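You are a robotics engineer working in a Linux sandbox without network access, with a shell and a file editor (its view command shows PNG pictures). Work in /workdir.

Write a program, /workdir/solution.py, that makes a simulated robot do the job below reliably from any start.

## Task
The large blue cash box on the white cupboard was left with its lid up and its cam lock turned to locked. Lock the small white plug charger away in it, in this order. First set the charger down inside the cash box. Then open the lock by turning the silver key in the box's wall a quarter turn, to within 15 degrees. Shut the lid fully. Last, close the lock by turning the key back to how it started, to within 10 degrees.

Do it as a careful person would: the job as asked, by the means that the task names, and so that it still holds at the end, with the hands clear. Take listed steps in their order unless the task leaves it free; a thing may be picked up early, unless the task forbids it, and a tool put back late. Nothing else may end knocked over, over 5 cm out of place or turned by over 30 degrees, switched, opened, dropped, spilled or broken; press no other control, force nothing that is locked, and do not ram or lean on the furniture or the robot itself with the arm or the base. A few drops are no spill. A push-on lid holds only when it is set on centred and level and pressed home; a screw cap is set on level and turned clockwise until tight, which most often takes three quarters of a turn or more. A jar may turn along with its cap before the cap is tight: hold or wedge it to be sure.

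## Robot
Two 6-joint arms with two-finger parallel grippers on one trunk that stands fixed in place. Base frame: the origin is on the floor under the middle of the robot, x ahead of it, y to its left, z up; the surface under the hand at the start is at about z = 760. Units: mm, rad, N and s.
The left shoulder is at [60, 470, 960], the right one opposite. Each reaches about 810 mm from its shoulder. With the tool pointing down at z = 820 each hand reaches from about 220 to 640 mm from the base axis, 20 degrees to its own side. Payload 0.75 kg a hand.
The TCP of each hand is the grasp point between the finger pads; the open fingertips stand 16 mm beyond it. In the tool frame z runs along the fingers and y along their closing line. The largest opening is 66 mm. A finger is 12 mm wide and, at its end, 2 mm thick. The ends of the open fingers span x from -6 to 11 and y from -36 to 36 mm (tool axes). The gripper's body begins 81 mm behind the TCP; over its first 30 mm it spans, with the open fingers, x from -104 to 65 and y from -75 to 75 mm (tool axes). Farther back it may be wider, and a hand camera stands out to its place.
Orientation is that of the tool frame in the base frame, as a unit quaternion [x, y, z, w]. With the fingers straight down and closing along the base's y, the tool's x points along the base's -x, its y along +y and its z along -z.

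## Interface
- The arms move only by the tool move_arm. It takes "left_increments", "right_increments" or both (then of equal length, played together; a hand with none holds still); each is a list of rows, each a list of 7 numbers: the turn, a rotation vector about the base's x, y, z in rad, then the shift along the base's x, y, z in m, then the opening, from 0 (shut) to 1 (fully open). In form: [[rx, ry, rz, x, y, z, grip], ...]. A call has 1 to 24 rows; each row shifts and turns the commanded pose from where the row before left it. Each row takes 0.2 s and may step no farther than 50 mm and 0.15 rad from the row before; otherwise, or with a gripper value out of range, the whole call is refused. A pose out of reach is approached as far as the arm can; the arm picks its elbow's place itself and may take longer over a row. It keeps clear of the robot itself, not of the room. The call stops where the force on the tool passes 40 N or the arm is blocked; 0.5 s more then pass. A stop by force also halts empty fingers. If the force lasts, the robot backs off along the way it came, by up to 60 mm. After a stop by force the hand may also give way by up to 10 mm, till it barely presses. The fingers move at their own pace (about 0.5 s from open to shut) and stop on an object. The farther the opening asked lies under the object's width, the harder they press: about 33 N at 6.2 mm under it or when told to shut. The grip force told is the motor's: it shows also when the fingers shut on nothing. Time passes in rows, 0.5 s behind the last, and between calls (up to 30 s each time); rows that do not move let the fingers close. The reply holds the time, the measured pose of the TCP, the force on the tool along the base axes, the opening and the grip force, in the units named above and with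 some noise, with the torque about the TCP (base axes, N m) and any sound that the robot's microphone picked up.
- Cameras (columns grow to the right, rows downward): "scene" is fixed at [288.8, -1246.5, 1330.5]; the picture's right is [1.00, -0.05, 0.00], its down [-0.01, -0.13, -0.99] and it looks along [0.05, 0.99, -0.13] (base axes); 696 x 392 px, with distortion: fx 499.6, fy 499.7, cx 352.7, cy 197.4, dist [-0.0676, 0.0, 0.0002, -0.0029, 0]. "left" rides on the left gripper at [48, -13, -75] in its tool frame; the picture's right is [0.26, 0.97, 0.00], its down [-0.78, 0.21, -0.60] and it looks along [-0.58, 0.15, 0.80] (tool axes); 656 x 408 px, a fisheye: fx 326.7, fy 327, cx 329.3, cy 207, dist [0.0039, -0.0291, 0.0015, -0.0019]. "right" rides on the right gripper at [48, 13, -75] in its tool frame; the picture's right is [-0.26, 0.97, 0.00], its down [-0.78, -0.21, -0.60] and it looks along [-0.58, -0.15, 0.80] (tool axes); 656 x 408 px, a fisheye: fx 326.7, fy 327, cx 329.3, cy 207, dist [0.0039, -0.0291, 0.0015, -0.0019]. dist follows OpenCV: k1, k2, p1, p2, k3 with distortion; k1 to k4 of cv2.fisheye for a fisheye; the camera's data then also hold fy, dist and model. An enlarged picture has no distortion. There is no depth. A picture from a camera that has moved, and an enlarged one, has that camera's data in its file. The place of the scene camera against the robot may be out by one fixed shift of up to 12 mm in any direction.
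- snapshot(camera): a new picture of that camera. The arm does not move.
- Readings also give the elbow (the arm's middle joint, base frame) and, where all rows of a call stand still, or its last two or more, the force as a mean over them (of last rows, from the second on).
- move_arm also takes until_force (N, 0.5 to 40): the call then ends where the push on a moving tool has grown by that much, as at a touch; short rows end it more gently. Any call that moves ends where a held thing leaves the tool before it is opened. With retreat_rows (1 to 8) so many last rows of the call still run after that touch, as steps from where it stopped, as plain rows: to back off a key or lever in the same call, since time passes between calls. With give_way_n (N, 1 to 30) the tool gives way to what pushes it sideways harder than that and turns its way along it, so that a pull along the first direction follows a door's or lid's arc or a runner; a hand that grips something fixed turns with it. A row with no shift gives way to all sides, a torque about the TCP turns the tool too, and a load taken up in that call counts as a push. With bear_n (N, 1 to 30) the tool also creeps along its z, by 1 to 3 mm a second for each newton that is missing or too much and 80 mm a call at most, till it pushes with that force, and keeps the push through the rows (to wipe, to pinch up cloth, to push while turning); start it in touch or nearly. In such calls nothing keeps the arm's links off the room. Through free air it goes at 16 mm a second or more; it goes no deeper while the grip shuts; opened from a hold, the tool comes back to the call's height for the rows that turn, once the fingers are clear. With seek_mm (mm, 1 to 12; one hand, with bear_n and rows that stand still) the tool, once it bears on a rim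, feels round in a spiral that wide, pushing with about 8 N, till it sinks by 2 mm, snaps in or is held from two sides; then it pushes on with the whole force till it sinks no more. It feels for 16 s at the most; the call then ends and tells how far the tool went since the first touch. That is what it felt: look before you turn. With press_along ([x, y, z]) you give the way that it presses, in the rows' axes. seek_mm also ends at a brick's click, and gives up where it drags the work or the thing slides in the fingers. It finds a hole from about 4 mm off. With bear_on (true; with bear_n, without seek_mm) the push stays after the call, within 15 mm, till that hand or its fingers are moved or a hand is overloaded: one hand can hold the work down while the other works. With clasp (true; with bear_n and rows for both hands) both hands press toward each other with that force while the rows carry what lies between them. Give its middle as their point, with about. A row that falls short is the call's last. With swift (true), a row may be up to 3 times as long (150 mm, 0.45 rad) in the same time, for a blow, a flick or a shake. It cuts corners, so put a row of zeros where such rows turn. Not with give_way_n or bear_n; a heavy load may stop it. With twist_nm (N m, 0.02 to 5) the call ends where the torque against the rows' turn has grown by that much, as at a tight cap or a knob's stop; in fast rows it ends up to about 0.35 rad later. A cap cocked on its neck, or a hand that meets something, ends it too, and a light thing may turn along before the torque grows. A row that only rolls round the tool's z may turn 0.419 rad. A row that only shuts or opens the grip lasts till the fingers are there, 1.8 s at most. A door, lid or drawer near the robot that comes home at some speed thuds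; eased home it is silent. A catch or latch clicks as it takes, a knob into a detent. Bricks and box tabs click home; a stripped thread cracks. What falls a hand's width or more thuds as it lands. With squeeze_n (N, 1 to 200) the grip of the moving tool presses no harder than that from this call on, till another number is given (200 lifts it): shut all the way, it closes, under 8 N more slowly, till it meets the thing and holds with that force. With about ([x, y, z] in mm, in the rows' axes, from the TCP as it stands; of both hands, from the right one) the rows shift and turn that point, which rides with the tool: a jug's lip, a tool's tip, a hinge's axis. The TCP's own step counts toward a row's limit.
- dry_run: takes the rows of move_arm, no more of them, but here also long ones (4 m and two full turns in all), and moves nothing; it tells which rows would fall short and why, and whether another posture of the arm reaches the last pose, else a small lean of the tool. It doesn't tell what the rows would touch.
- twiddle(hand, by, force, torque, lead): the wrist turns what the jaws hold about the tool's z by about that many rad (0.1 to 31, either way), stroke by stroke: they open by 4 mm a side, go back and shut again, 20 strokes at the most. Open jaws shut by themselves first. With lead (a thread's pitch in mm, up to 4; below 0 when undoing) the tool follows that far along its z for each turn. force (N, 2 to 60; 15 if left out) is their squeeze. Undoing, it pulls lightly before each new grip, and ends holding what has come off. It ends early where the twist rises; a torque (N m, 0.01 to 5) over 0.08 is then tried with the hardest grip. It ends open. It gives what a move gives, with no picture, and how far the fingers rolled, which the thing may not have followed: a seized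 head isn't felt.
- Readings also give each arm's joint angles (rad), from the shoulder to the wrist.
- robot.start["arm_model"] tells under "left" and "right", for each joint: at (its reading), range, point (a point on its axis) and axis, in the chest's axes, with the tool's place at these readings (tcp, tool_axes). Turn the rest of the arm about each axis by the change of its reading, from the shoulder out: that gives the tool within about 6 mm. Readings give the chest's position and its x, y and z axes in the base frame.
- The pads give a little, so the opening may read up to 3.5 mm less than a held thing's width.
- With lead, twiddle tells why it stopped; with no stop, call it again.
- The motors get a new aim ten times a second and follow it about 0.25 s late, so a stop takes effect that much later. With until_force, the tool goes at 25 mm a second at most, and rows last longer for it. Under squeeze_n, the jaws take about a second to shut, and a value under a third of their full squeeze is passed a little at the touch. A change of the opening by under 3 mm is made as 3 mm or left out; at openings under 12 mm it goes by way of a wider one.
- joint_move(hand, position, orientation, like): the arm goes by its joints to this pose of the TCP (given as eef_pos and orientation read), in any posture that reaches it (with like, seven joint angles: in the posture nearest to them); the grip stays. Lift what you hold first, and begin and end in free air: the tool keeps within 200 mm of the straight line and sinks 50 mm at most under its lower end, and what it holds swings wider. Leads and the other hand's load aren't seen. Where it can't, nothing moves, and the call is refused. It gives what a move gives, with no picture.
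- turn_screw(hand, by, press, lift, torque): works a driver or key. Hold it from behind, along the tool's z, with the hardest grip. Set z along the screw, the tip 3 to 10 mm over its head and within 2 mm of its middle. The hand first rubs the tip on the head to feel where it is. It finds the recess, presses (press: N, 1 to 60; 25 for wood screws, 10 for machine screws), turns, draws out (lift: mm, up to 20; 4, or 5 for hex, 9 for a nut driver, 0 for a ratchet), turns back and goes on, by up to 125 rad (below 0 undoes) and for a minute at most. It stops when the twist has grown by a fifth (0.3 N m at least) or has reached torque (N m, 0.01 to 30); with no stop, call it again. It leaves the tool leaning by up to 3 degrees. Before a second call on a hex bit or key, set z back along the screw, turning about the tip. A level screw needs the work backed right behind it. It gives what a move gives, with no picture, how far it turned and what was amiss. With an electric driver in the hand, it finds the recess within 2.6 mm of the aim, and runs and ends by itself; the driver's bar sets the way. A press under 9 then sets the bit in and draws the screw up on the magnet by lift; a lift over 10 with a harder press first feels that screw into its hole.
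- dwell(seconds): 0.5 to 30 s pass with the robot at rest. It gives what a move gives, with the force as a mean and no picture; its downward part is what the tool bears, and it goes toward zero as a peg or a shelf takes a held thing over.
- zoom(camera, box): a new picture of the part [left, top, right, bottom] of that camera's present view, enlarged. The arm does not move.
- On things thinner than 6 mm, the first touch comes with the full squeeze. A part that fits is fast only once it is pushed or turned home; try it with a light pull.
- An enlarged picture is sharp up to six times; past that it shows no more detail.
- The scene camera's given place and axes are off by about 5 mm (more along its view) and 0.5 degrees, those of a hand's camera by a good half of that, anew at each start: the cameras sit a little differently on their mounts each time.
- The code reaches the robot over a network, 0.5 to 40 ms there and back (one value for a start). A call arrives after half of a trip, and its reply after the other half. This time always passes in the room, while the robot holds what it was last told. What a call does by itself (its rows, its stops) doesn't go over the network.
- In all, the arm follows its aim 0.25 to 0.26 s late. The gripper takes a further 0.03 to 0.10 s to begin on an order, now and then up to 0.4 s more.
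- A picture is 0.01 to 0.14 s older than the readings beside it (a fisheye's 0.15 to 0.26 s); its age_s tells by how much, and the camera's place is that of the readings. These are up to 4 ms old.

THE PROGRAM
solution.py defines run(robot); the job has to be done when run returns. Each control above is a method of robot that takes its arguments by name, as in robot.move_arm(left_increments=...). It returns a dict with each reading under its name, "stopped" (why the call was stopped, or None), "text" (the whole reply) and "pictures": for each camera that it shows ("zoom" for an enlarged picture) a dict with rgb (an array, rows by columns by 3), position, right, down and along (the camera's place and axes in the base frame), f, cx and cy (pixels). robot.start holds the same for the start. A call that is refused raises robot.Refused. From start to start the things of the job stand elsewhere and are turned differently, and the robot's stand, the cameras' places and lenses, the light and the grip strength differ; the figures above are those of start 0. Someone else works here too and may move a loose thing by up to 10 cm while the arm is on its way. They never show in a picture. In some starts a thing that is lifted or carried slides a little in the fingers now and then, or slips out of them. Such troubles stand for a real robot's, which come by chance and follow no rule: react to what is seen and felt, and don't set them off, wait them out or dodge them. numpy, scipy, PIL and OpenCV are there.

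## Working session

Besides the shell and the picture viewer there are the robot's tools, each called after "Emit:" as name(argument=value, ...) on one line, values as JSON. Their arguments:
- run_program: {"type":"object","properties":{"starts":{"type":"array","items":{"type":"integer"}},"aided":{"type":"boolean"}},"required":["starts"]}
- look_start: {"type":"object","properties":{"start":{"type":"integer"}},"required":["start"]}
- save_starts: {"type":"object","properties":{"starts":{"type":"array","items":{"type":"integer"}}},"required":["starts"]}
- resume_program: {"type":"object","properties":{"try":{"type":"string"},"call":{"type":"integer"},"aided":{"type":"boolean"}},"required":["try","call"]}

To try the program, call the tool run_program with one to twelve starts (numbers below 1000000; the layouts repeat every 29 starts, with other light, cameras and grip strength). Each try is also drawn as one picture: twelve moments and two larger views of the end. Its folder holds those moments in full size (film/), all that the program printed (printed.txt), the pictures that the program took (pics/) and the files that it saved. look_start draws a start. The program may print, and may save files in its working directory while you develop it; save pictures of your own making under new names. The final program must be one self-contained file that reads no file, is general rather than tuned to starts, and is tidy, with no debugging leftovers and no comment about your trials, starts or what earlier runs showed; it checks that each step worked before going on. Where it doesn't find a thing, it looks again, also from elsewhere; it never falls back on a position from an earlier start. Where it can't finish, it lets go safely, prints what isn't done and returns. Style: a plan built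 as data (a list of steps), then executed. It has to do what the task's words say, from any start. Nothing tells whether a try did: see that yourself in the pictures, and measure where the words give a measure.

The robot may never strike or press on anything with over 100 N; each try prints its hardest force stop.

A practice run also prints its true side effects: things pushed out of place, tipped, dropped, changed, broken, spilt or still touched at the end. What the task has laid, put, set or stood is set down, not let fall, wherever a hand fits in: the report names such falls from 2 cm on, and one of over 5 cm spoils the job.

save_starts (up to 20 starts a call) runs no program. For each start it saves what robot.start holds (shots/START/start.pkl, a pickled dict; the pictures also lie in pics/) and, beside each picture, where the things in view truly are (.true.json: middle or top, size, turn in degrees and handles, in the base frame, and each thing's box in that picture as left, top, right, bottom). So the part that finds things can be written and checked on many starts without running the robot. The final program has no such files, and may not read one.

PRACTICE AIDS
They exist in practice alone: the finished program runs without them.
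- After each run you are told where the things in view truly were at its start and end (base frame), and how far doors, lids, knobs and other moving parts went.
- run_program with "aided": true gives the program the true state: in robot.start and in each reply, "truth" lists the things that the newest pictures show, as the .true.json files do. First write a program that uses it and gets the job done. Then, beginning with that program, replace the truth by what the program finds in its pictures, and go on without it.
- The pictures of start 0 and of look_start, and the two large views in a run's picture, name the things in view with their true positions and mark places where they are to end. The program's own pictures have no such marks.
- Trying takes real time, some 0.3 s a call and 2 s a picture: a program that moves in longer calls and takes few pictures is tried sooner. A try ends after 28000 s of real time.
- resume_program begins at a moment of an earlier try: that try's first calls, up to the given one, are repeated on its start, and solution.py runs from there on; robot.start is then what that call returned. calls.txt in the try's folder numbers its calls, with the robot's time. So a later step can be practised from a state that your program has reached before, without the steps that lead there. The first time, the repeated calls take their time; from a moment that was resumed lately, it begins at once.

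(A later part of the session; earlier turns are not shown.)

```bash
cd /workdir && ls && ls dev src && wc -l src/* && cat dev/build.sh && cat src/00_head.py src/10_geometry.py src/20_view.py
```

```text
dev
pics
runs
shots
solution.py
src
src_old1
src_old2
start0
dev:
build.sh
ch.pkl
common.py
dims.pkl
grip.png
gripview.py
hook.py
kin0.py
lib0.py
meas.pkl
mounts.pkl
ov0.png
ov1.png
ov2.png
ov3.png
ov4.png
overview.py
p.png
p1.png
plan0.py
plotj.py
rp.pkl
rp_rep.py
sheet.py
show.py
showch.py
showmask.py
t_blue.py
t_box1.py
t_bundle.py
t_cal.py
t_ch0.py
t_ch1.py
t_ch2.py
t_ch3.py
t_ch4.py
t_ch5.py
t_ch6.py
t_ch7.py
t_dims.py
t_err.py
t_fit.py
t_fit2.py
t_k8.py
t_key0.py
t_key1.py
t_key2.py
t_keycost.py
t_meas.py
t_one.py
t_plan.py
t_plan2.py
t_plan3.py
t_plan4.py
t_plan5.py
t_plan6.py
t_plan7.py
t_plan8.py
t_play.py
t_replay.py
t_replay2.py
t_rp.py
t_scene.py
t_tip0.py
t_tip1.py
t_tip2.py
t_tr.py
t_tr2.py
t_tr3.py
t_two.py
tips.py
trace.py
x1.py
x2.py
x3.py
x4.py

src:
00_head.py
10_geometry.py
20_view.py
30_box.py
33_key.py
35_charger.py
40_arm.py
50_sight.py
60_room.py
70_strokes.py
80_job.py
85_steps.py
   50 src/00_head.py
  100 src/10_geometry.py
  103 src/20_view.py
  113 src/30_box.py
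   29 src/33_key.py
   91 src/35_charger.py
  179 src/40_arm.py
   93 src/50_sight.py
  128 src/60_room.py
  134 src/70_strokes.py
   96 src/80_job.py
  338 src/85_steps.py
 1454 total
#!/bin/bash
cd /workdir; cat src/*.py > solution.py
if [ -n "$1" ]; then cat dev/hook.py dev/$1.py >> solution.py; fi
python3 -c "import ast;ast.parse(open('solution.py').read())"; wc -l solution.py
"""Lock the plug charger away in the cash box.

The box is found by fitting its outline to the blue area of a picture, the charger by matching
its edges. The arms truly stand some degrees from where they are read, so each hand picture also
tells where that hand is, and every contact is approached by looking and correcting.
Units are mm, rad and N.
"""
import contextlib
import functools
import itertools
from collections import namedtuple
from typing import NamedTuple

import cv2
import numpy as np
from scipy.ndimage import map_coordinates, maximum_filter1d
from scipy.spatial.transform import Rotation

DEG = np.pi / 180
X, Y, Z = np.eye(3)
RANDOM = np.random.default_rng(0)

CUPBOARD_HEIGHT = 900.0  # roughly; the pictures tell it better

# The box's frame: origin under its middle, x from the key to the hinge, z up.
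BOX_BODY = ([-90.3, -125, 0], [89, 125, 70])
BOX_HOLLOW = ([-87, -122, -1000], [87, 122, 1000])
BOX_FLOOR = 3.0
HINGE = np.array([91.0, 0, 72])
LID_PLATE = ([-186, -126.6, -0.3], [-2.2, 126.6, 5.9])  # of the shut lid, from the hinge
LID_UP, LID_BACK, LID_STOP = 85 * DEG, 101 * DEG, 105 * DEG  # as left; tipped back; at its stop
LID_LEANING, LID_SHUT = 93 * DEG, 2.5 * DEG  # past these it counts as safely open, and as shut
KEY_SEAT = np.array([-90.0, 0, 50])  # where the key's axis leaves the wall
KEY_BOSS = (9.0, 3.0)  # radius and height
KEY_BOW = ([-33, -1.5, -12], [-9, 1.5, 12])  # of the locked key, from its seat
KEY_LOCKED, KEY_OPEN = 0.0, 90 * DEG

# The charger's frame: origin in the middle of its body, x towards the prongs.
CHARGER_SIZE = np.array([44.0, 35.5, 23])
CHARGER_BULK = ([-22.5, -18, -12], [40, 18, 12])  # with the prongs
CHARGER_SPHERES = np.array([[x, y, 0, radius] for x, side, radius in ((-11, 6, 13), (11, 6, 13), (33, 9.5, 7))
                            for y in (-side, side)])
CHARGER_ROUNDING = 4.5
PRONGS = np.array([[[27, side, 0], [39, side, 0]] for side in (-9.5, 9.5)])
PRONG_RADIUS = 1.6


class Failure(Exception):
    """A step cannot be done."""


# ---------------------------------------------------------------- geometry

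def unit(v):
    v = np.asarray(v, float)
    return v / np.linalg.norm(v, axis=-1, keepdims=True)


def turn(axis, angle):
    """Rotation matrices about the x, y or z axis (0, 1, 2), for any array of angles."""
    angle = np.asarray(angle, float)
    j, k = (axis + 1) % 3, (axis + 2) % 3
    m = np.zeros(angle.shape + (3, 3))
    m[..., axis, axis] = 1
    m[..., j, j] = m[..., k, k] = np.cos(angle)
    m[..., k, j], m[..., j, k] = np.sin(angle), -np.sin(angle)
    return m


def rotation(vector):
    return Rotation.from_rotvec(vector).as_matrix()


def transposed(m):
    return np.swapaxes(m, -1, -2)


def tool_axes(z, y):
    """Tool orientations with the fingers along z that close as nearly along y as they can."""
    z, y = np.broadcast_arrays(unit(z), y)
    x = unit(np.cross(y, z))
    return np.stack([x, np.cross(z, x), z], -1)


def heading(azimuth, dip):
    """Directions at an azimuth that point below the level by dip."""
    azimuth, dip = np.broadcast_arrays(azimuth, dip)
    return np.stack([np.cos(azimuth) * np.cos(dip), np.sin(azimuth) * np.cos(dip), -np.sin(dip)], -1)


def grid(*axes):
    """All combinations of the values of the axes, one flat array for each axis."""
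    return [a.ravel() for a in np.meshgrid(*axes, indexing="ij")]


def disc(radius, spacing):
    """Level points that fill a circle about the origin."""
    points = np.column_stack(grid(*[np.arange(-radius, radius + 1.0, spacing)] * 2, [0]))
    return points[np.linalg.norm(points, axis=1) <= radius]


def corners(block, rounding=0.0):
    """The eight corners of a block (low, high), drawn in by the radius of its edges."""
    low, high = np.add(block[0], rounding), np.subtract(block[1], rounding)
    return np.array(list(itertools.product(*zip(low, high))))


BLOCK_EDGES = np.array([(a, a | bit) for bit in (1, 2, 4) for a in range(8) if not a & bit])


def block_distance(points, block):
    """Signed distance of points from a block (low, high)."""
    d = np.maximum(np.subtract(block[0], points), np.subtract(points, block[1]))
    return np.linalg.norm(np.maximum(d, 0), axis=-1) + np.minimum(d.max(-1), 0)


def block_range(origin, rays, block):
    """How far rays from a point go till they meet a block (low, high); infinite where they miss it."""
    walls = np.subtract(block, origin)[:, None] / (rays + 1e-12)
    enter, leave = walls.min(0).max(1), walls.max(0).min(1)
    return np.where(leave > np.maximum(enter, 0), enter, np.inf)


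class Place:
    """Where an upright thing stands: x, y, z and its turn about the vertical."""

    def __init__(self, values):
        self.values = np.array(values, float)
        self.origin, self.yaw = self.values[:3], self.values[3]
        self.axes = turn(2, self.yaw)

    def world(self, points):
        return np.asarray(points, float) @ self.axes.T + self.origin

    def local(self, points):
        return (points - self.origin) @ self.axes


def best(score, centre, spans, count, rounds):
    """The values that score highest on grids that get finer round by round, and their score.

    score takes rows of values and the share of the first grid's spacing that the present one has.
    """
    steps = np.column_stack(grid(*[np.linspace(-span, span, count if span else 1) for span in spans]))
    for fineness in (2.5 / (count - 1)) ** np.arange(rounds):
        values = centre + fineness * steps
        scores = score(values, fineness)
        centre = values[scores.argmax()]
    return centre, scores.max()


# ---------------------------------------------------------------- pictures

Eye = namedtuple("Eye", "position axes")  # a camera's place; axes: right, down, along as columns


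class View:
    """A picture and its lens. Directions are in the camera's own axes."""

    def __init__(self, picture):
        self.rgb = cv2.GaussianBlur(np.float32(picture["rgb"]), (0, 0), 0.8)
        self.size = np.array(self.rgb.shape[1::-1])
        self.eye = Eye(np.array(picture["position"], float),
                       unit([picture[name] for name in ("right", "down", "along")]).T)
        self.focal = np.array([picture["f"], picture.get("fy", picture["f"])], float)
        self.centre = np.array([picture["cx"], picture["cy"]], float)
        self.fisheye = picture.get("model") == "fisheye"
        self.dist = np.array(picture.get("dist", np.zeros(5)), float)
        self.matched = False  # whether the box was found in it
        self.clear = np.zeros(self.rgb.shape[:2], bool)  # where the room is to be seen
        self.clear[4:-4, 4:-4] = True
        if self.fisheye:
            v, u = np.indices(self.clear.shape)
            self.clear &= np.hypot(u - self.centre[0], v - self.centre[1]) < 0.97 * self.focal[0]

    def hide(self, centres, radii):
        """Marks what lies behind spheres as not to be seen."""
        mask = np.uint8(self.clear)
        around = np.linspace(0, 2 * np.pi, 12, endpoint=False)[:, None]
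        for centre, radius in zip(centres, radii):
            if centre[2] > 0:
                across = unit(np.cross(centre, Y))
                ring = np.cos(around) * across + np.sin(around) * unit(np.cross(centre, across))
                cv2.fillConvexPoly(mask, np.int32(self.pixels(centre + radius * ring)), 0)
        self.clear = mask > 0

    def pixels(self, directions):
        x, y, z = np.moveaxis(np.asarray(directions, float), -1, 0)
        if self.fisheye:
            r = np.hypot(x, y) + 1e-9
            angle = np.minimum(np.arctan2(r, z), 1.5)
            scale = angle * np.polyval([*self.dist[::-1], 1], angle ** 2) / r
            return np.stack([x * scale, y * scale], -1) * self.focal + self.centre
        k1, k2, p1, p2, k3 = self.dist
        x, y = x / np.maximum(z, 1e-3), y / np.maximum(z, 1e-3)
        r2 = np.minimum(x * x + y * y, 1.5)
        scale = np.polyval([k3, k2, k1, 1], r2)
        bent = [x * scale + 2 * p1 * x * y + p2 * (r2 + 2 * x * x),
                y * scale + 2 * p2 * x * y + p1 * (r2 + 2 * y * y)]
        return np.stack(bent, -1) * self.focal + self.centre

    def rays(self, pixels):
        matrix = np.array([[self.focal[0], 0, self.centre[0]], [0, self.focal[1], self.centre[1]], Z])
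        undo = cv2.fisheye.undistortPoints if self.fisheye else cv2.undistortPoints
        flat = undo(np.vstack([pixels, self.centre])[:, None], matrix, self.dist)[:-1, 0]
        return unit(np.column_stack([flat, np.ones(len(flat))]))

    def project(self, points, eye=None):
        eye = eye or self.eye
        return self.pixels((points - eye.position) @ eye.axes)

    def on_level(self, pixel, height, eye):
        """The point at that height which a pixel shows."""
        ray = eye.axes @ self.rays(pixel)[0]
        return eye.position + ray * (height - eye.position[2]) / ray[2]

    def shows(self, pixels):
        return sample(self.clear, pixels, order=0)

    def probes(self):
        """Rays through a coarse net of the pixels that show the room, and the blue patch of each (or 0)."""
        v, u = 4 * np.array(np.nonzero(self.clear[::4, ::4]))
        return self.rays(np.column_stack([u, v])), cv2.connectedComponents(np.uint8(self.blue))[1][v, u]

    def blueness(self):
        """Positive on the box's paint."""
        r, g, b = np.moveaxis(self.rgb, -1, 0)
        blueness = (b - 0.75 * g - 0.25 * r) / (r + g + b + 25)
        return blueness - max(np.median(blueness[blueness < 0.08]), -0.025) - 0.058

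    @property
    def blue(self):
        return self.blueness > 0

    def gradient(self):
        """The relative change of each colour to the right, then downward."""
        return np.dstack(np.gradient(np.log(self.rgb + 20), axis=(1, 0)))

    def blue_patches(self):
        """The middle pixels of the larger blue patches, the largest first."""
        _, _, sizes, middles = cv2.connectedComponentsWithStats(np.uint8(self.blue))
        areas = sizes[:, cv2.CC_STAT_AREA]
        return [middles[i] for i in np.argsort(-areas) if i and areas[i] > 300]


def sample(image, pixels, order=1):
    """Values of an image at any array of pixels (column, row); zero outside."""
    if image.ndim == 3:
        return np.stack([sample(image[..., c], pixels, order) for c in range(image.shape[2])], -1)
    return map_coordinates(image, [pixels[..., 1], pixels[..., 0]], order=order)
```

```bash
cd /workdir && cat src/30_box.py src/33_key.py src/35_charger.py
```

```text
# ---------------------------------------------------------------- the box in a picture

BoxFit = namedtuple("BoxFit", "values covariance score sound")
Lines = namedtuple("Lines", "pixels normals slopes bounding lengths weights blur")


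def in_box(points):
    return block_distance(points, BOX_HOLLOW) < 0


def seen_from(eye, box):
    """The eye in the frame of a box."""
    return Eye(box.local(eye.position), box.axes.T @ eye.axes)


def box_range(eye, lid, rays):
    """How far rays from the eye, all in the box's frame, go till they meet the box; infinite where they miss it."""
    return np.minimum(block_range(eye.position, rays, BOX_BODY),
                      block_range((eye.position - HINGE) @ turn(1, lid), rays @ turn(1, lid), LID_PLATE))


def box_agreement(view, eye, lid, stride=1):
    """Overlap, from 0 to 1, of the box as it would look with the blue patches that it touches.

    Glare turns the paint pale, so what is missing in the blue counts less than what is too much.
    """
    rays, patches = (values[::stride] for values in view.probes)
    cover = box_range(eye, lid, rays @ eye.axes.T) < np.inf
    blue = np.isin(patches, patches[cover & (patches > 0)])
    return (cover & blue).sum() / max(blue.sum() + 0.25 * (cover & ~blue).sum(), 1)


def edge_pieces(block):
    """Both ends of short pieces of a block's edges, and the number of the edge that each belongs to."""
    ends = corners(block)[BLOCK_EDGES]
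    chains = [np.linspace(a, b, 2 + int(np.linalg.norm(b - a) / 5)) for a, b in ends]
    pieces = [np.stack([chain[:-1], chain[1:]], 1) for chain in chains]
    return np.vstack(pieces), np.repeat(np.arange(len(ends)), [len(each) for each in pieces])


(BODY_PIECES, BODY_EDGE), (LID_PIECES, LID_EDGE) = edge_pieces(BOX_BODY), edge_pieces(LID_PLATE)


def box_lines(view, model, values, nudges):
    """The pieces of the box's edges that are in sight, and how they shift across themselves with the values.

    Bounding ones have the room beyond them, where their normals point. A long edge weighs little
    more than a short one, as its pieces err together.
    """
    def pieces(lid):
        return np.vstack([BODY_PIECES, LID_PIECES @ turn(1, lid).T + HINGE])

    eye, lid = model(values)
    ways = pieces(lid).mean(1) - eye.position
    distances, ends = np.linalg.norm(ways, axis=1), view.project(pieces(lid), eye)
    seen = view.shows(ends.mean(1)) & (box_range(eye, lid, unit(ways)) > distances - 1)
    pixels, along = ends[seen].mean(1), ends[seen, 1] - ends[seen, 0]
    normals, lengths = unit(along[:, ::-1] * [-1, 1] + 1e-9), np.linalg.norm(along, axis=1)
    free = np.isinf([box_range(eye, lid, view.rays(pixels + k * normals) @ eye.axes.T) for k in (-5, -1, 1, 5)])
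    normals[free[:2].all(0)] *= -1
    bounding, edge = free[:2].all(0) | free[2:].all(0), np.r_[BODY_EDGE, LID_EDGE + len(BLOCK_EDGES)][seen]
    weights = np.where(bounding, 1, 0.5) * lengths / (np.bincount(edge, lengths)[edge] + 40)
    moved = np.array([view.project(pieces(lid)[seen], eye).mean(1) for eye, lid in map(model, values + nudges)])
    slopes = ((moved - pixels) * normals).sum(2).T / nudges.sum(1)
    return Lines(pixels, normals, slopes, bounding, lengths, weights, np.hypot(0.7, view.focal[0] / distances[seen] / 2))


def line_evidence(view, lines, offsets):
    """How much the picture looks like each piece of edge at the offsets across it, from 0 to 1."""
    normals = lines.normals[:, None]
    spots = lines.pixels[:, None] + offsets[:, None] * normals
    gradient = sample(view.gradient, spots).reshape(*spots.shape, 3)
    step = np.linalg.norm((gradient * normals[..., None]).sum(2), axis=2)
    parallel = (step / (np.linalg.norm(gradient, axis=(2, 3)) + 1e-6)) ** 8
    inner, outer = (sample(view.blueness, spots + side * normals) for side in (-2.5, 2.5))
    leaves_paint, on_paint = np.clip((inner - outer) / 0.02, 0, 1) * (outer < 0), np.maximum(inner, outer) > 0
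    peak = view.shows(spots) & (step == maximum_filter1d(step, 5))
    return peak * parallel * step / (step + 0.03) * np.where(lines.bounding[:, None], leaves_paint, on_paint)


def fit_box(view, model, prior, covariance, guess):
    """Draws the box's edges onto those of the picture, from many beginnings about a guess.

    model(values) gives the eye in the box's frame and the lid's angle; prior and covariance are
    what is known of the values.
    """
    stiffness, nudges = np.linalg.inv(covariance), np.diag(np.sqrt(np.diag(covariance))) * 1e-3
    values = np.array(guess, float)
    for reach, count in ((60, 100), (12, 10), (6, 1)):
        lines = box_lines(view, model, values, nudges)
        if len(lines.pixels) < 5:
            return BoxFit(prior, covariance, -np.inf, False)
        offsets, slopes, weights = np.arange(-reach, reach + 0.1, 0.5), lines.slopes, lines.weights
        evidence, rows = line_evidence(view, lines, offsets), np.arange(len(slopes))
        spread = np.linalg.inv(stiffness + slopes.T * weights @ slopes / weights.sum() / (reach / 6) ** 2)
        changes = np.vstack([0 * values, RANDOM.multivariate_normal(0 * values, spread, count - 1)])
        for width in np.geomspace(reach / 6, 1, 10):
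            bell = np.exp(-0.5 * ((offsets[:, None] - offsets) / width) ** 2)
            at = np.clip(np.rint(2 * (changes @ slopes.T + reach)).astype(int), 0, len(offsets) - 1)
            mass, moment = (evidence @ bell)[rows, at], (evidence * offsets @ bell)[rows, at]
            trust = 3 * weights / np.maximum(lines.blur, width) ** 2 / (mass + 0.1)
            information = stiffness + slopes.T * (trust * mass)[:, None] @ slopes
            pull = trust * moment @ slopes + stiffness @ (prior - values)
            changes = np.linalg.solve(information, pull[..., None])[..., 0]
        departures = values + changes - prior
        scores = 10 * np.minimum(mass, 1) @ weights - (departures @ stiffness * departures).sum(1) / 2
        winner = scores.argmax()
        values += changes[winner]
    outline = lines.lengths * lines.bounding
    sound = (mass[winner] > 0.2) @ outline > max(150, 0.6 * outline.sum()) and box_agreement(view, *model(values)) > 0.65
    return BoxFit(values, np.linalg.inv(information[winner]), scores[winner], sound)

# ---------------------------------------------------------------- the key in a picture

Key = namedtuple("Key", "angle shift score")


def key_probes():
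    """Pairs of points on the key's silver and just beside it, round the bow's outer edge and round the boss."""
    (x, _, _), (_, thickness, width) = KEY_BOW
    radius, height = KEY_BOSS
    sides = [[[x, 0, z], [x, side * (thickness + 0.7), z]]
             for z in np.linspace(1.5 - width, width - 1.5, 12) for side in (-1, 1)]
    ends = [[[x, 0, end * (width - 1.5)], [x, 0, end * (width + 2)]] for end in (-1, 1)]
    boss = [[[-height, 0, radius - 1.5], [-height / 2, 0, radius + 2]] @ turn(0, angle)
            for angle in np.arange(18, 360, 36) * DEG]
    return np.array(sides + ends + boss)


def match_key(view):
    """The key's angle, and its shift along the wall from where the view's eye puts it."""
    silver, probes = np.log(view.rgb + 10) @ [0.5, 0.5, -0.8], key_probes()

    def contrast(values, _):
        points = probes @ transposed(turn(0, values[:, None, 0])) + KEY_SEAT + (values * [0, 1, 1])[:, None, None]
        levels = sample(silver, view.project(points))
        return np.tanh(2 * (levels[..., 0] - levels[..., 1])).mean(1)

    values, score = best(contrast, [45 * DEG, 0, 0], [60 * DEG, 8, 8], 19, 3)
    return Key(values[0], values * [0, 1, 1], score)


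# ---------------------------------------------------------------- the charger in a picture

Charger = namedtuple("Charger", "centre axes score")
RESTS = (np.eye(3), turn(0, np.pi / 2), turn(1, -np.pi / 2))  # flat, on its side, prongs up
WAYS = np.exp(2j * np.pi * np.arange(24) / 24)  # directions in a picture, as complex numbers


def edge_maps(view, zoom, contrary=-1.0):
    """How plainly a shrunk picture gets brighter in each of the directions, from -1 to 1 at each pixel.

    Where it gets darker instead, that counts by the factor contrary. The first set of maps tells
    it for a few pixels about, the second for the very pixel.
    """
    grey, clear = (cv2.resize(np.float32(image), None, fx=zoom, fy=zoom, interpolation=cv2.INTER_AREA)
                   for image in (view.rgb.mean(2), view.clear))
    down, right = np.gradient(np.log(grey + 20))
    size = np.hypot(down, right) + 1e-9
    strength = size / (cv2.dilate(size, np.ones((3, 3))) + 0.006)
    maps = [strength * ((right * way.real + down * way.imag) / size) ** 5 for way in WAYS]
    maps = [np.float32(np.where(clear > 0.9, np.maximum(m, -contrary * m), 0.1)) for m in maps]
    return (np.array([cv2.blur(cv2.dilate(m, np.ones((5, 5))), (3, 3)) for m in maps]),
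            np.array([cv2.GaussianBlur(m, (0, 0), 0.5) for m in maps]))


def charger_evidence(view, zoom, maps, centres, axes):
    """How well body and prongs lie on the edges, for rows of poses; the worst lines count most.

    The body is brighter than what it lies on. So are the prongs in the box, but not on the cupboard.
    """
    core = corners((-CHARGER_SIZE / 2, CHARGER_SIZE / 2), CHARGER_ROUNDING)
    points = centres[:, None] + np.vstack([core, *PRONGS]) @ transposed(axes)
    pixels = ((view.project(points) + 0.5) * zoom - 0.5) @ [1, 1j]
    starts, ends = pixels[:, np.vstack([BLOCK_EDGES, [8, 9], [8, 9], [10, 11], [10, 11]]).T].swapaxes(0, 1)
    sides = ((pixels[:, None, :8] - starts[:, :12, None]) * (ends - starts)[:, :12, None].conj()).imag
    bright_side = np.hstack([(sides.min(-1) > -3) * 1 - (sides.max(-1) < 3), np.tile([-1, 1], (len(centres), 2))])
    brighter = 1j * bright_side * np.exp(1j * np.angle(ends - starts))
    scale = zoom * view.focal[0] / np.linalg.norm(centres - view.eye.position, axis=1, keepdims=True)
    offsets = brighter * scale * np.repeat([-CHARGER_ROUNDING, PRONG_RADIUS], [12, 4])
    brighter[in_box(centres), 12:] *= -1
    spots = (starts + offsets)[..., None] + np.linspace(0.1, 0.9, 5) * (ends - starts)[..., None]
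    rows, columns = (np.clip(np.rint(c).astype(int), 0, n - 1) for c, n in zip((spots.imag, spots.real), maps[0].shape))
    lines = maps[np.rint(np.angle(brighter) / np.angle(WAYS[1])).astype(int)[..., None], rows, columns].mean(-1)
    return -np.log(np.average(np.exp(-4 * lines), 1, np.abs(bright_side * (ends - starts)) + 1e-9)) / 4


def match_charger(view, spots, rest):
    """The best fit of the charger, resting in that way near one of the spots (rows of x, y, level)."""
    height = np.abs(rest[2]) @ CHARGER_SIZE / 2
    pixels = view.project(spots + height * Z)
    colours = sample(cv2.blur(view.rgb, (7, 7)), pixels)
    spots = spots[view.shows(pixels) & (colours.min(1) > 40) & (colours.min(1) > 0.65 * colours.max(1))]
    if not len(spots):
        return Charger(None, None, -1)
    zoom = min(1, 1.4 * np.median(np.linalg.norm(spots - view.eye.position, axis=1)) / view.focal[0])
    coarse, fine = edge_maps(view, zoom)

    def evidence(maps, values):
        return charger_evidence(view, zoom, maps, values[:, :3] + height * Z, turn(2, values[:, 3]) @ rest)

    index, yaws = grid(np.arange(len(spots)), np.arange(0, 360, 15) * DEG)
    guesses, fits = np.column_stack([spots[index], yaws]), []
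    scores = np.concatenate([evidence(coarse, part) for part in np.array_split(guesses, 1 + len(guesses) // 5000)])
    for _ in range(15):
        guess = guesses[scores.argmax()]
        scores[(np.abs(guesses - guess) < [11, 11, 1, 0.6]).all(1)] = -1
        fits.append(best(lambda values, _: evidence(fine, values), guess, [5, 5, 0, 0.2], 7, 2))
    values, score = max(fits, key=lambda fit: fit[1])
    return Charger(values[:3] + height * Z, turn(2, values[3]) @ rest, score)


def track_charger(view, expected):
    """The best fit of the charger close to where it is expected. Seen from the side, it may be darker than the top."""
    zoom = min(1, 1.4 * np.linalg.norm(expected.centre - view.eye.position) / view.focal[0])
    coarse, fine = edge_maps(view, zoom, 0.8)

    def score(changes, fineness):
        centres, axes = expected.centre + changes[:, :3], turn(2, changes[:, 3]) @ expected.axes
        evidence = charger_evidence(view, zoom, coarse if fineness == 1 else fine, centres, axes)
        return evidence - 0.03 * ((changes / [15, 15, 6, 0.2]) ** 2).sum(1)

    change, evidence = best(score, np.zeros(4), [18, 18, 6, 0.2], 11, 3)
    return Charger(expected.centre + change[:3], turn(2, change[3]) @ expected.axes, evidence)


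def bareness(view, spots):
    """The share of the cupboard's top about each spot that is seen to have nothing on it."""
    slope = np.hypot(*np.gradient(cv2.GaussianBlur(np.log(view.rgb.mean(2) + 20), (0, 0), 1)))
    plain = view.clear & ~view.blue & (slope < 0.025)
    return sample(plain, view.project(spots[:, None] + disc(45, 3)), order=0).mean(1)
```

```bash
cd /workdir && cat src/40_arm.py src/50_sight.py src/60_room.py
```

```text
# ---------------------------------------------------------------- the arms

UPPER_ARM, FOREARM, HAND = np.array([60.0, 0, 300]), 300.0, 199.9
FLANGE = np.array([[0, 0, 1.0], [0, 1, 0], [-1, 0, 0]])  # the tool's axes in those of the last joint
JOINT_LIMITS = np.array([[-3.04, -1.8, 0.28, -3.04, 0.1, -3.04], [3.04, 1.22, 3.09, 3.04, 2.19, 3.04]])
LINK_RADII = np.array([32] * 7 + [45, 54])  # of spheres from the wrist to the elbow, and at the upper arm's crook
OPEN = 66.0
TIP = 16.4  # how far the fingers reach beyond the TCP
LEFT_CAMERA = Eye(np.array([48.1, -12.7, -74.85]),
                  unit([[0.256, 0.9667, 0], [-0.7755, 0.2055, -0.597], [-0.5772, 0.1527, 0.8022]]).T)
FINGER_OUTLINE = np.array([[12, 11.7, -4.6], [8.6, 0, TIP], [-1.8, 0, TIP], [-9.3, 2, -4.6]])
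FINGER_SECTIONS = np.array([  # z; from and to in x; from and to in y, counted from the pad
    [-70, -20, 22, 6, 26], [-50, -27, 29, 4, 26], [-35, -22, 22, 3, 23], [-12, -13, 15, 1, 15],
    [0, -8, 12, 0.5, 9.5], [TIP, -2, 9, 0, 1.5]])

Posture = namedtuple("Posture", "tcp axes wrist elbow crook")


def finger_spheres():
    """Spheres (x, y, z, radius) that fill one finger, with its pad at y = 0."""
    spheres, z = [], TIP - 1.5
    while z > -70:
        x0, x1, y0, y1 = (np.interp(z, FINGER_SECTIONS[:, 0], c) for c in FINGER_SECTIONS.T[1:])
        radius = max(1.5, (y1 - y0) / 2)
        spheres += [[x, (y0 + y1) / 2, z, radius] for x in np.linspace(x0 + radius, x1 - radius, 3)]
        z -= 1.5 * radius
    return np.array(spheres)


FINGER = finger_spheres()
GRIPPER_BODY = np.array(
    [[x, y, -93, 12.5] for x in (-9, 10) for y in np.linspace(-63, 63, 7)]
    + [[x, y, z, 1] for x in (-19, 21) for y in (-74, 74) for z in (-82, -105)]
    + [[-5, 0, -118, 29], [0, 0, -150, 30], [0, 0, -185, 32], [-85, 0, -118, 27], [-50, 0, -120, 17],
       [54, -13, -77, 15], [33, -13, -84, 10]])


def fingers(gap):
    one = FINGER + [0, gap / 2, 0, 0]
    return np.vstack([one, one * [1, -1, 1, 1]])


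class Stopped(Failure):
    """A move was cut short."""


class Arm:
    """One arm. Joints and poses are the true ones: the readings plus the errors known so far."""

    def __init__(self, robot, name):
        self.robot, self.name = robot, name
        self.side = 1 if name == "left" else -1
        self.signs = np.array([-1, 1, 1, -1, 1, -1]) if name == "left" else np.ones(6)
        self.shoulder = np.array([60.0, 470 * self.side, 960])
        mirror = np.array([1, self.side, 1])
        self.camera = Eye(LEFT_CAMERA.position * mirror, LEFT_CAMERA.axes * mirror[:, None] * [self.side, 1, 1])
        self.body = GRIPPER_BODY * [*mirror, 1]
        self.load = np.zeros((0, 4))  # spheres of what the hand holds
        self.errors = np.zeros(6)
        self.note(robot.start)
        self.home, self.aim, self.slack, self.opening = self.read, self.read, np.zeros(6), OPEN
        self.camera_score = 0.15
        self.lens = View(robot.start["pictures"][name])  # tells what the camera sees past the open fingers
        self.calibrate_camera(self.lens)
        self.mask(self.lens)

    def note(self, reply):
        self.read = np.array(reply[self.name + "_joint angles"])[[0, 1, 3, 4, 5, 6]] * self.signs
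        self.gap = reply[self.name + "_finger_gap"]

    @property
    def joints(self):
        return self.read + self.errors

    def posture(self, joints=None):
        q = np.moveaxis(self.joints if joints is None else np.asarray(joints), -1, 0)
        upper = turn(2, q[0]) @ turn(1, q[1])
        fore = upper @ turn(1, q[2] - np.pi / 2)
        hand = fore @ turn(0, q[3]) @ turn(1, q[4]) @ turn(0, q[5])
        elbow = self.shoulder + upper @ UPPER_ARM
        wrist = elbow + FOREARM * fore[..., 0]
        return Posture(wrist + HAND * hand[..., 0], hand @ FLANGE, wrist, elbow, elbow - UPPER_ARM[0] * upper[..., 0])

    def solve(self, tcp, axes):
        """Joints for poses of the tool; nan where one is out of reach."""
        x, y, z = np.moveaxis(tcp - HAND * axes[..., 2] - self.shoulder, -1, 0)
        span, upper = np.sqrt(x * x + y * y + z * z), np.linalg.norm(UPPER_ARM)
        crook = np.arctan2(UPPER_ARM[0], UPPER_ARM[2])
        with np.errstate(invalid="ignore"):
            rise = np.arccos((upper ** 2 + span ** 2 - FOREARM ** 2) / (2 * upper * span))
            elbow = np.arccos((span ** 2 - upper ** 2 - FOREARM ** 2) / (2 * upper * FOREARM)) + crook
        waist, shoulder = np.arctan2(y, x), np.arccos(z / span) - rise - crook
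        m = transposed(turn(2, waist) @ turn(1, shoulder + elbow - np.pi / 2)) @ axes @ FLANGE.T
        return np.stack([waist, shoulder, elbow, np.arctan2(m[..., 1, 0], -m[..., 2, 0]),
                         np.arccos(np.clip(m[..., 0, 0], -1, 1)), np.arctan2(m[..., 0, 1], m[..., 0, 2])], -1)

    def leeway(self, joints):
        """How far joints are from their limits; negative where they are out of reach."""
        read = joints - self.errors
        return np.nan_to_num(np.minimum(read - JOINT_LIMITS[0], JOINT_LIMITS[1] - read), nan=-1)

    def eye(self, joints):
        tcp, axes = self.posture(joints)[:2]
        return Eye(tcp + axes @ self.camera.position, axes @ self.camera.axes)

    def hand(self, gap):
        """Spheres of the fingers at that opening and of what they hold."""
        return np.vstack([fingers(gap), self.load])

    def mask(self, view):
        """Hides the fingers and what they hold in a view of this hand's camera."""
        hand = self.hand(self.gap)
        view.hide((hand[:, :3] - self.camera.position) @ self.camera.axes, 1.25 * hand[:, 3] + 1.5)

    def spheres(self, joints, hand):
        """Centres (for each row of joints) and radii of the hand's spheres and of those of gripper and arm."""
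        tcp, axes, wrist, elbow, crook = self.posture(np.atleast_2d(joints))
        hand = np.vstack([hand, self.body])
        links = np.stack([*np.linspace(wrist, elbow, len(LINK_RADII) - 1), crook], 1)
        return np.hstack([tcp[:, None] + hand[:, :3] @ transposed(axes), links]), np.r_[hand[:, 3], LINK_RADII]

    def calibrate_camera(self, view):
        """Finds where the camera sits from the dark outline of the open fingertips, if this view shows it best."""
        share = np.linspace(0.12, 0.88, 7)[:, None, None]
        along = np.diff(FINGER_OUTLINE, axis=0)
        points = (FINGER_OUTLINE[:-1] + share * along).reshape(-1, 3) + Y * OPEN / 2
        ahead = points + 0.1 * np.tile(unit(along), (len(share), 1))
        points, ahead = np.vstack([points, ahead * [1, -1, 1]]), np.vstack([ahead, points * [1, -1, 1]])
        outward = unit(view.project(ahead, self.camera) - view.project(points, self.camera))[:, ::-1] * [-1, 1]
        directions, grey = (points - self.camera.position) @ self.camera.axes, view.rgb.mean(2)

        def contrast(shifts, fineness):
            pixels, reach = view.pixels(directions - shifts[:, None]), max(0.8, 3 * fineness) * outward
            return np.tanh((sample(grey, pixels + reach) - sample(grey, pixels - reach)) / 40).mean(1)

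        shift, score = best(contrast, np.zeros(3), [7, 7, 12], 11, 3)
        if score > self.camera_score + 0.05:
            self.camera = Eye(self.camera.position + self.camera.axes @ shift, self.camera.axes)
            self.camera_score = score

    def play(self, joints):
        """Half of the way by which each joint's aim has to turn back before the joint follows."""
        reach = np.linalg.norm((self.posture(joints).wrist - self.shoulder)[:2])
        return np.array([0.003, 0.008 + 2e-5 * reach, 0.005, 0.003, 0.003, 0.003])

    def follow(self, path, speed=150.0, opening=None, rest=1, **limits):
        """Moves through rows of joints at a speed in mm/s and then stands for some rows."""
        self.opening = self.opening if opening is None else opening
        here, aims = self.joints, [self.aim]
        for there in np.reshape(path, (-1, 6)):
            slack = np.where(np.abs(there - here) > 0.002, np.sign(there - here), self.slack)
            take_up = (slack - self.slack) * self.play(here)
            if np.abs(take_up).max() > 0.012:
                aims.append(aims[-1] + take_up)
                take_up = 0
            line = aims[-1] + np.linspace(0, 1, 21)[:, None] * (there - here + take_up)
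            steps = 20 * np.linalg.norm(self.increments(line).reshape(-1, 2, 3), axis=2).max(0)
            count = np.ceil(max(steps[1] * 1000, steps[0] * 300, np.abs(there - here).max() * 250, 1) / (0.2 * speed))
            aims += list(np.linspace(line[0], line[-1], int(count) + 1)[1:])
            here, self.slack = there, slack
        aims += aims[-1:] * rest
        rows = np.column_stack([self.increments(np.array(aims)), np.full(len(aims) - 1, self.opening / OPEN)])
        for first in range(0, len(rows), 24):
            reply = self.robot.move_arm(**{self.name + "_increments": rows[first:first + 24].tolist()}, **limits)
            self.note(reply)
            if reply["stopped"]:
                self.aim, self.slack = self.read, np.zeros(6)
                raise Stopped(f"the {self.name} arm was stopped ({reply['stopped']})")
        self.aim = aims[-1]

    def increments(self, aims):
        tcp, axes = self.posture(aims)[:2]
        turns = Rotation.from_matrix(axes[1:] @ transposed(axes[:-1])).as_rotvec()
        return np.hstack([turns, np.diff(tcp, axis=0) / 1000])

    def grip(self, opening, **limits):
        self.follow([], opening=opening, rest=3, **limits)


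# ---------------------------------------------------------------- what the cameras tell

class Sight:
    """The joint estimate of the box, its lid and the arms' joint errors. Each hand picture refines it."""

    BOX, LID = slice(0, 4), slice(4, 5)
    JOINTS = {"left": slice(5, 11), "right": slice(11, 17)}
    FLEX = slice(17, 23)  # further errors of the arm at work, which hold only near its present posture
    FIRST_SPREAD = np.r_[200, 200, 18, 2, 0.04, [0.02, 0.012, 0.012, 0.045, 0.03, 0.04] * 2, [0.014] * 6]
    UPSET = np.r_[20, 20, 0, 0.1, 0.1, [0] * 12, [0.02] * 6]  # how much may change unnoticed

    def __init__(self, robot, arms):
        self.robot, self.arms = robot, arms
        self.values = np.r_[0, 0, CUPBOARD_HEIGHT, 0, LID_UP, np.zeros(18)]
        self.covariance = np.diag(self.FIRST_SPREAD ** 2)
        self.posture = np.zeros(6)  # of the arm that took the last picture

    @property
    def box(self):
        return Place(self.values[self.BOX])

    @property
    def lid(self):
        return self.values[self.LID][0]

    def doubt(self, part, spread):
        """Allows for a change of a part of the values by about that much."""
        index = np.arange(len(self.values))[part]
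        self.covariance[index, index] += np.square(spread)

    def blue_places(self):
        """Rough places of the larger blue patches in the scene camera's picture, the largest first."""
        view = View(self.robot.snapshot(camera="scene")["pictures"]["scene"])
        return [view.on_level(pixel, self.box.origin[2] + 70, view.eye) for pixel in view.blue_patches()]

    def errors(self, arm, values):
        return values[self.JOINTS[arm.name]] + values[self.FLEX]

    def eye(self, arm, values):
        return seen_from(arm.eye(arm.read + self.errors(arm, values)), Place(values[self.BOX]))

    def view(self, arm):
        """A new picture of an arm's camera."""
        view = View(self.robot.snapshot(camera=arm.name)["pictures"][arm.name])
        if arm.gap > OPEN - 1:
            arm.calibrate_camera(view)
        arm.mask(view)
        kept = np.ones(len(self.values))
        kept[self.FLEX] = 0.9 * np.exp(-np.linalg.norm(arm.read - self.posture) / 1.5)
        self.values, self.covariance, self.posture = kept * self.values, np.outer(kept, kept) * self.covariance, arm.read
        self.doubt(slice(None), self.FIRST_SPREAD * np.sqrt(1 - kept ** 2))
        return view

    def fit(self, arm, view, covariance, guess):
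        return fit_box(view, lambda v: (self.eye(arm, v), v[self.LID][0]), self.values, covariance, guess)

    def adopt(self, arm, view, fits):
        """Takes over the best sound fit, and returns the view with its eye in the box's frame."""
        fit = max((each for each in fits if each.sound), key=lambda each: each.score, default=None)
        if fit:
            self.values, self.covariance, view.matched = fit.values, fit.covariance, True
        for each in self.arms:
            each.errors = self.errors(arm, self.values) if each is arm else self.values[self.JOINTS[each.name]]
        view.eye = self.eye(arm, self.values)
        return view

    def look(self, arm):
        """Takes a picture and refines the estimate. An upset is believed only if it fits much better."""
        view = self.view(arm)
        calm = self.fit(arm, view, self.covariance, self.values)
        upset = self.fit(arm, view, self.covariance + np.diag(self.UPSET ** 2), self.values)
        return self.adopt(arm, view, [upset, calm] if upset.score > calm.score + 10 else [calm])

    def search(self, arm, lids):
        """Takes a picture and looks for the box about its largest blue patch, turned any way, with any of the lids."""
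        view, guesses, eye, height = self.view(arm), [], arm.eye(arm.joints), self.box.origin[2]
        for pixel, yaw, lid in itertools.product(view.blue_patches()[:1], np.arange(-180, 180, 15) * DEG, lids):
            def overlap(spots, _):
                eyes = (seen_from(eye, Place([*spot, height, yaw])) for spot in spots)
                return np.array([box_agreement(view, each, lid, 6) for each in eyes])

            spot, score = best(overlap, view.on_level(pixel, height + 70, eye)[:2], [100, 100], 5, 3)
            guesses.append((score, *spot, height, yaw, lid))
        guesses = [np.r_[guess[1:], self.values[self.LID.stop:]] for guess in sorted(guesses, reverse=True)[:12]]
        return self.adopt(arm, view, [self.fit(arm, view, self.covariance, guess) for guess in guesses])

    def search_anew(self, arm):
        """Looks for a box that has been moved, or whose lid has."""
        self.doubt(self.BOX, [60, 60, 0, 0.3])
        self.doubt(self.LID, 1)
        return self.search(arm, [0, LID_STOP / 2, LID_STOP])


# ---------------------------------------------------------------- keeping clear

BOX_MARKS = np.vstack([corners(BOX_BODY), np.mean(corners(BOX_BODY)[BLOCK_EDGES], 1)])
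LOCK = ([-123, -13, 37], [-70, 13, 68])  # all that the key and its cam can fill
KEEPER = ([-184, -12, -22], [-158, 12, 0])  # under the shut lid, from the hinge
SIDE_LIMIT = 640.0  # the arms stay this near the robot's middle, as the room beyond is not looked at


class Poses(namedtuple("Poses", "tcp axes")):
    """Tool poses in the box's frame."""

    def at(self, index):
        return Poses(self.tcp[index], self.axes[index])


class Strokes(NamedTuple):
    """Many ways to do one thing."""
    poses: Poses  # a row for each stroke, of poses to be passed in turn
    costs: np.ndarray
    hand: np.ndarray  # spheres of the fingers and their load
    least: float  # the clearance needed
    roomy: float  # the clearance wished for
    near: dict = {}  # the things that the fingers are meant to come nearer to, and by how much
    watch: float = 0  # the cost of not seeing the box from the first pose
    lids: np.ndarray = None  # the lid's angle at each pose, where it moves


Stroke = namedtuple("Stroke", "cost arm poses index")


def share_seen(arm, poses, points):
    """The share of points that the hand's camera would see from each pose."""
    eyes = poses.tcp + poses.axes @ arm.camera.position
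    return arm.lens.shows(arm.lens.pixels((points - eyes[:, None]) @ poses.axes @ arm.camera.axes)).mean(1)


class Room:
    """Knows what stands in the way, chooses among strokes and finds routes."""

    def __init__(self, sight):
        self.sight = sight
        self.charger = None  # where it lies, if that is known

    def joints(self, arm, poses):
        box = self.sight.box
        return arm.solve(box.world(poses.tcp), box.axes @ poses.axes)

    def pose(self, arm):
        box, (tcp, axes) = self.sight.box, arm.posture()[:2]
        return Poses(box.local(tcp), box.axes.T @ axes)

    def clearance(self, arm, joints, hand, near=(), lid=None):
        """The least distance of the arm from all things, for rows of joints."""
        centres, radii = arm.spheres(joints, hand)
        points = self.sight.box.local(centres)
        on_lid = (points - HINGE) @ turn(1, self.sight.lid if lid is None else lid)
        distances = {
            "top": points[..., 2],
            "box": np.maximum(block_distance(points, BOX_BODY), -block_distance(points, BOX_HOLLOW)),
            "lock": block_distance(points, LOCK),
            "lid": block_distance(on_lid, LID_PLATE),
            "keeper": block_distance(on_lid, KEEPER),
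            "side": SIDE_LIMIT - np.abs(centres[..., 1])}
        if self.charger is not None:
            distances["charger"] = block_distance((points - self.charger.centre) @ self.charger.axes, CHARGER_BULK)
        for name in distances.keys() & near:
            distances[name][:, :len(hand)] += near[name]
        from_shoulder = np.linalg.norm(centres[:, :-len(LINK_RADII)] - arm.shoulder, axis=-1).min(1) - 130
        return np.minimum((np.min(list(distances.values()), 0) - radii).min(1), from_shoulder)

    def strain(self, arm, strokes):
        """Each stroke's cost with that of coming near the joints' limits; infinite where they are passed."""
        joints = self.joints(arm, strokes.poses)
        leeway = arm.leeway(joints).min(1)
        possible = (leeway > 0.04).all(1) & (np.abs(np.diff(joints, axis=1)) < 0.7).all((1, 2))
        costs = strokes.costs + 2 * np.exp(-leeway / 0.12).sum(1) + 0.03 * np.abs(joints[:, 0] - arm.joints).sum(1)
        if strokes.watch:
            costs += strokes.watch * (1 - share_seen(arm, strokes.poses.at(np.s_[:, 0]), BOX_MARKS))
        return np.where(possible, costs, np.inf)

    def cramp(self, arm, strokes, some):
        """The cost of passing close to things, for some of the strokes; infinite where it is too close."""
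        joints = self.joints(arm, strokes.poses.at(some))
        lids = None if strokes.lids is None else np.broadcast_to(strokes.lids, strokes.poses.tcp.shape[:2])[some].ravel()
        room = self.clearance(arm, joints.reshape(-1, 6), strokes.hand, strokes.near, lids).reshape(joints.shape[:2])
        return np.where(room > strokes.least, 2 * np.maximum(1 - room / strokes.roomy, 0) ** 2, np.inf).max(1)

    def choose(self, arm, strokes):
        """The best of the strokes for an arm; its cost is infinite if none can be made."""
        costs, chosen = self.strain(arm, strokes), Stroke(np.inf, arm, None, None)
        for some in np.array_split(np.argsort(costs), 1 + len(costs) // 40):
            some = some[costs[some] < chosen.cost]
            if not len(some):
                break
            cost, index = min(zip(costs[some] + self.cramp(arm, strokes, some), some))
            if cost < chosen.cost:
                chosen = Stroke(cost, arm, strokes.poses.at(index), index)
        return chosen

    def route(self, arm, goal, gap):
        """Rows of joints that lead clear of everything to the goal, by the shortest way found.

        A load stays over the straight way, so that it cannot fall beside the cupboard.
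        """
        here, hand = arm.joints, arm.hand(gap)
        ends = self.clearance(arm, [here, goal], hand)

        def free(way, margin):
            joints = np.vstack([np.linspace(a, b, 4 + int(np.abs(b - a).max() / 0.05)) for a, b in zip(way, way[1:])])
            tcp = arm.posture(joints).tcp
            stray = np.linalg.norm(tcp[:, None, :2] - np.linspace(tcp[0, :2], tcp[-1, :2], 20), axis=2).min(1).max()
            needed = np.min(ends - 3 + 0.2 * np.linalg.norm(tcp[:, None] - tcp[[0, -1]], axis=2), 1)
            return ((stray < 2500 / margin or not len(arm.load))
                    and (self.clearance(arm, joints, hand) > np.minimum(needed, margin)).all())

        for margin, (count, spread) in itertools.product((32, 20), ((0, 0), (1, 0.15), (2, 0.2), (2, 0.4))):
            tries = 400 if count else 1
            shares = np.sort(RANDOM.random((tries, count, 1)), axis=1)
            detours = RANDOM.normal([0, -1, -0.5, 0, 0, 0], [1, 1, 1, 2, 1, 2], (tries, count, 6))
            ways = [np.vstack([here, vias, goal]) for vias in here + shares * (goal - here) + spread * detours
                    if (arm.leeway(vias) > 0.05).all() and (self.clearance(arm, vias, hand) > margin).all()]
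            ways.sort(key=lambda way: np.linalg.norm(np.diff(way, axis=0) * [1, 1, 1, 0.4, 0.4, 0.2], axis=1).sum())
            for way in ways[:100]:
                if free(way, margin):
                    return way[1:]
        raise Failure(f"no clear way was found for the {arm.name} arm")
```

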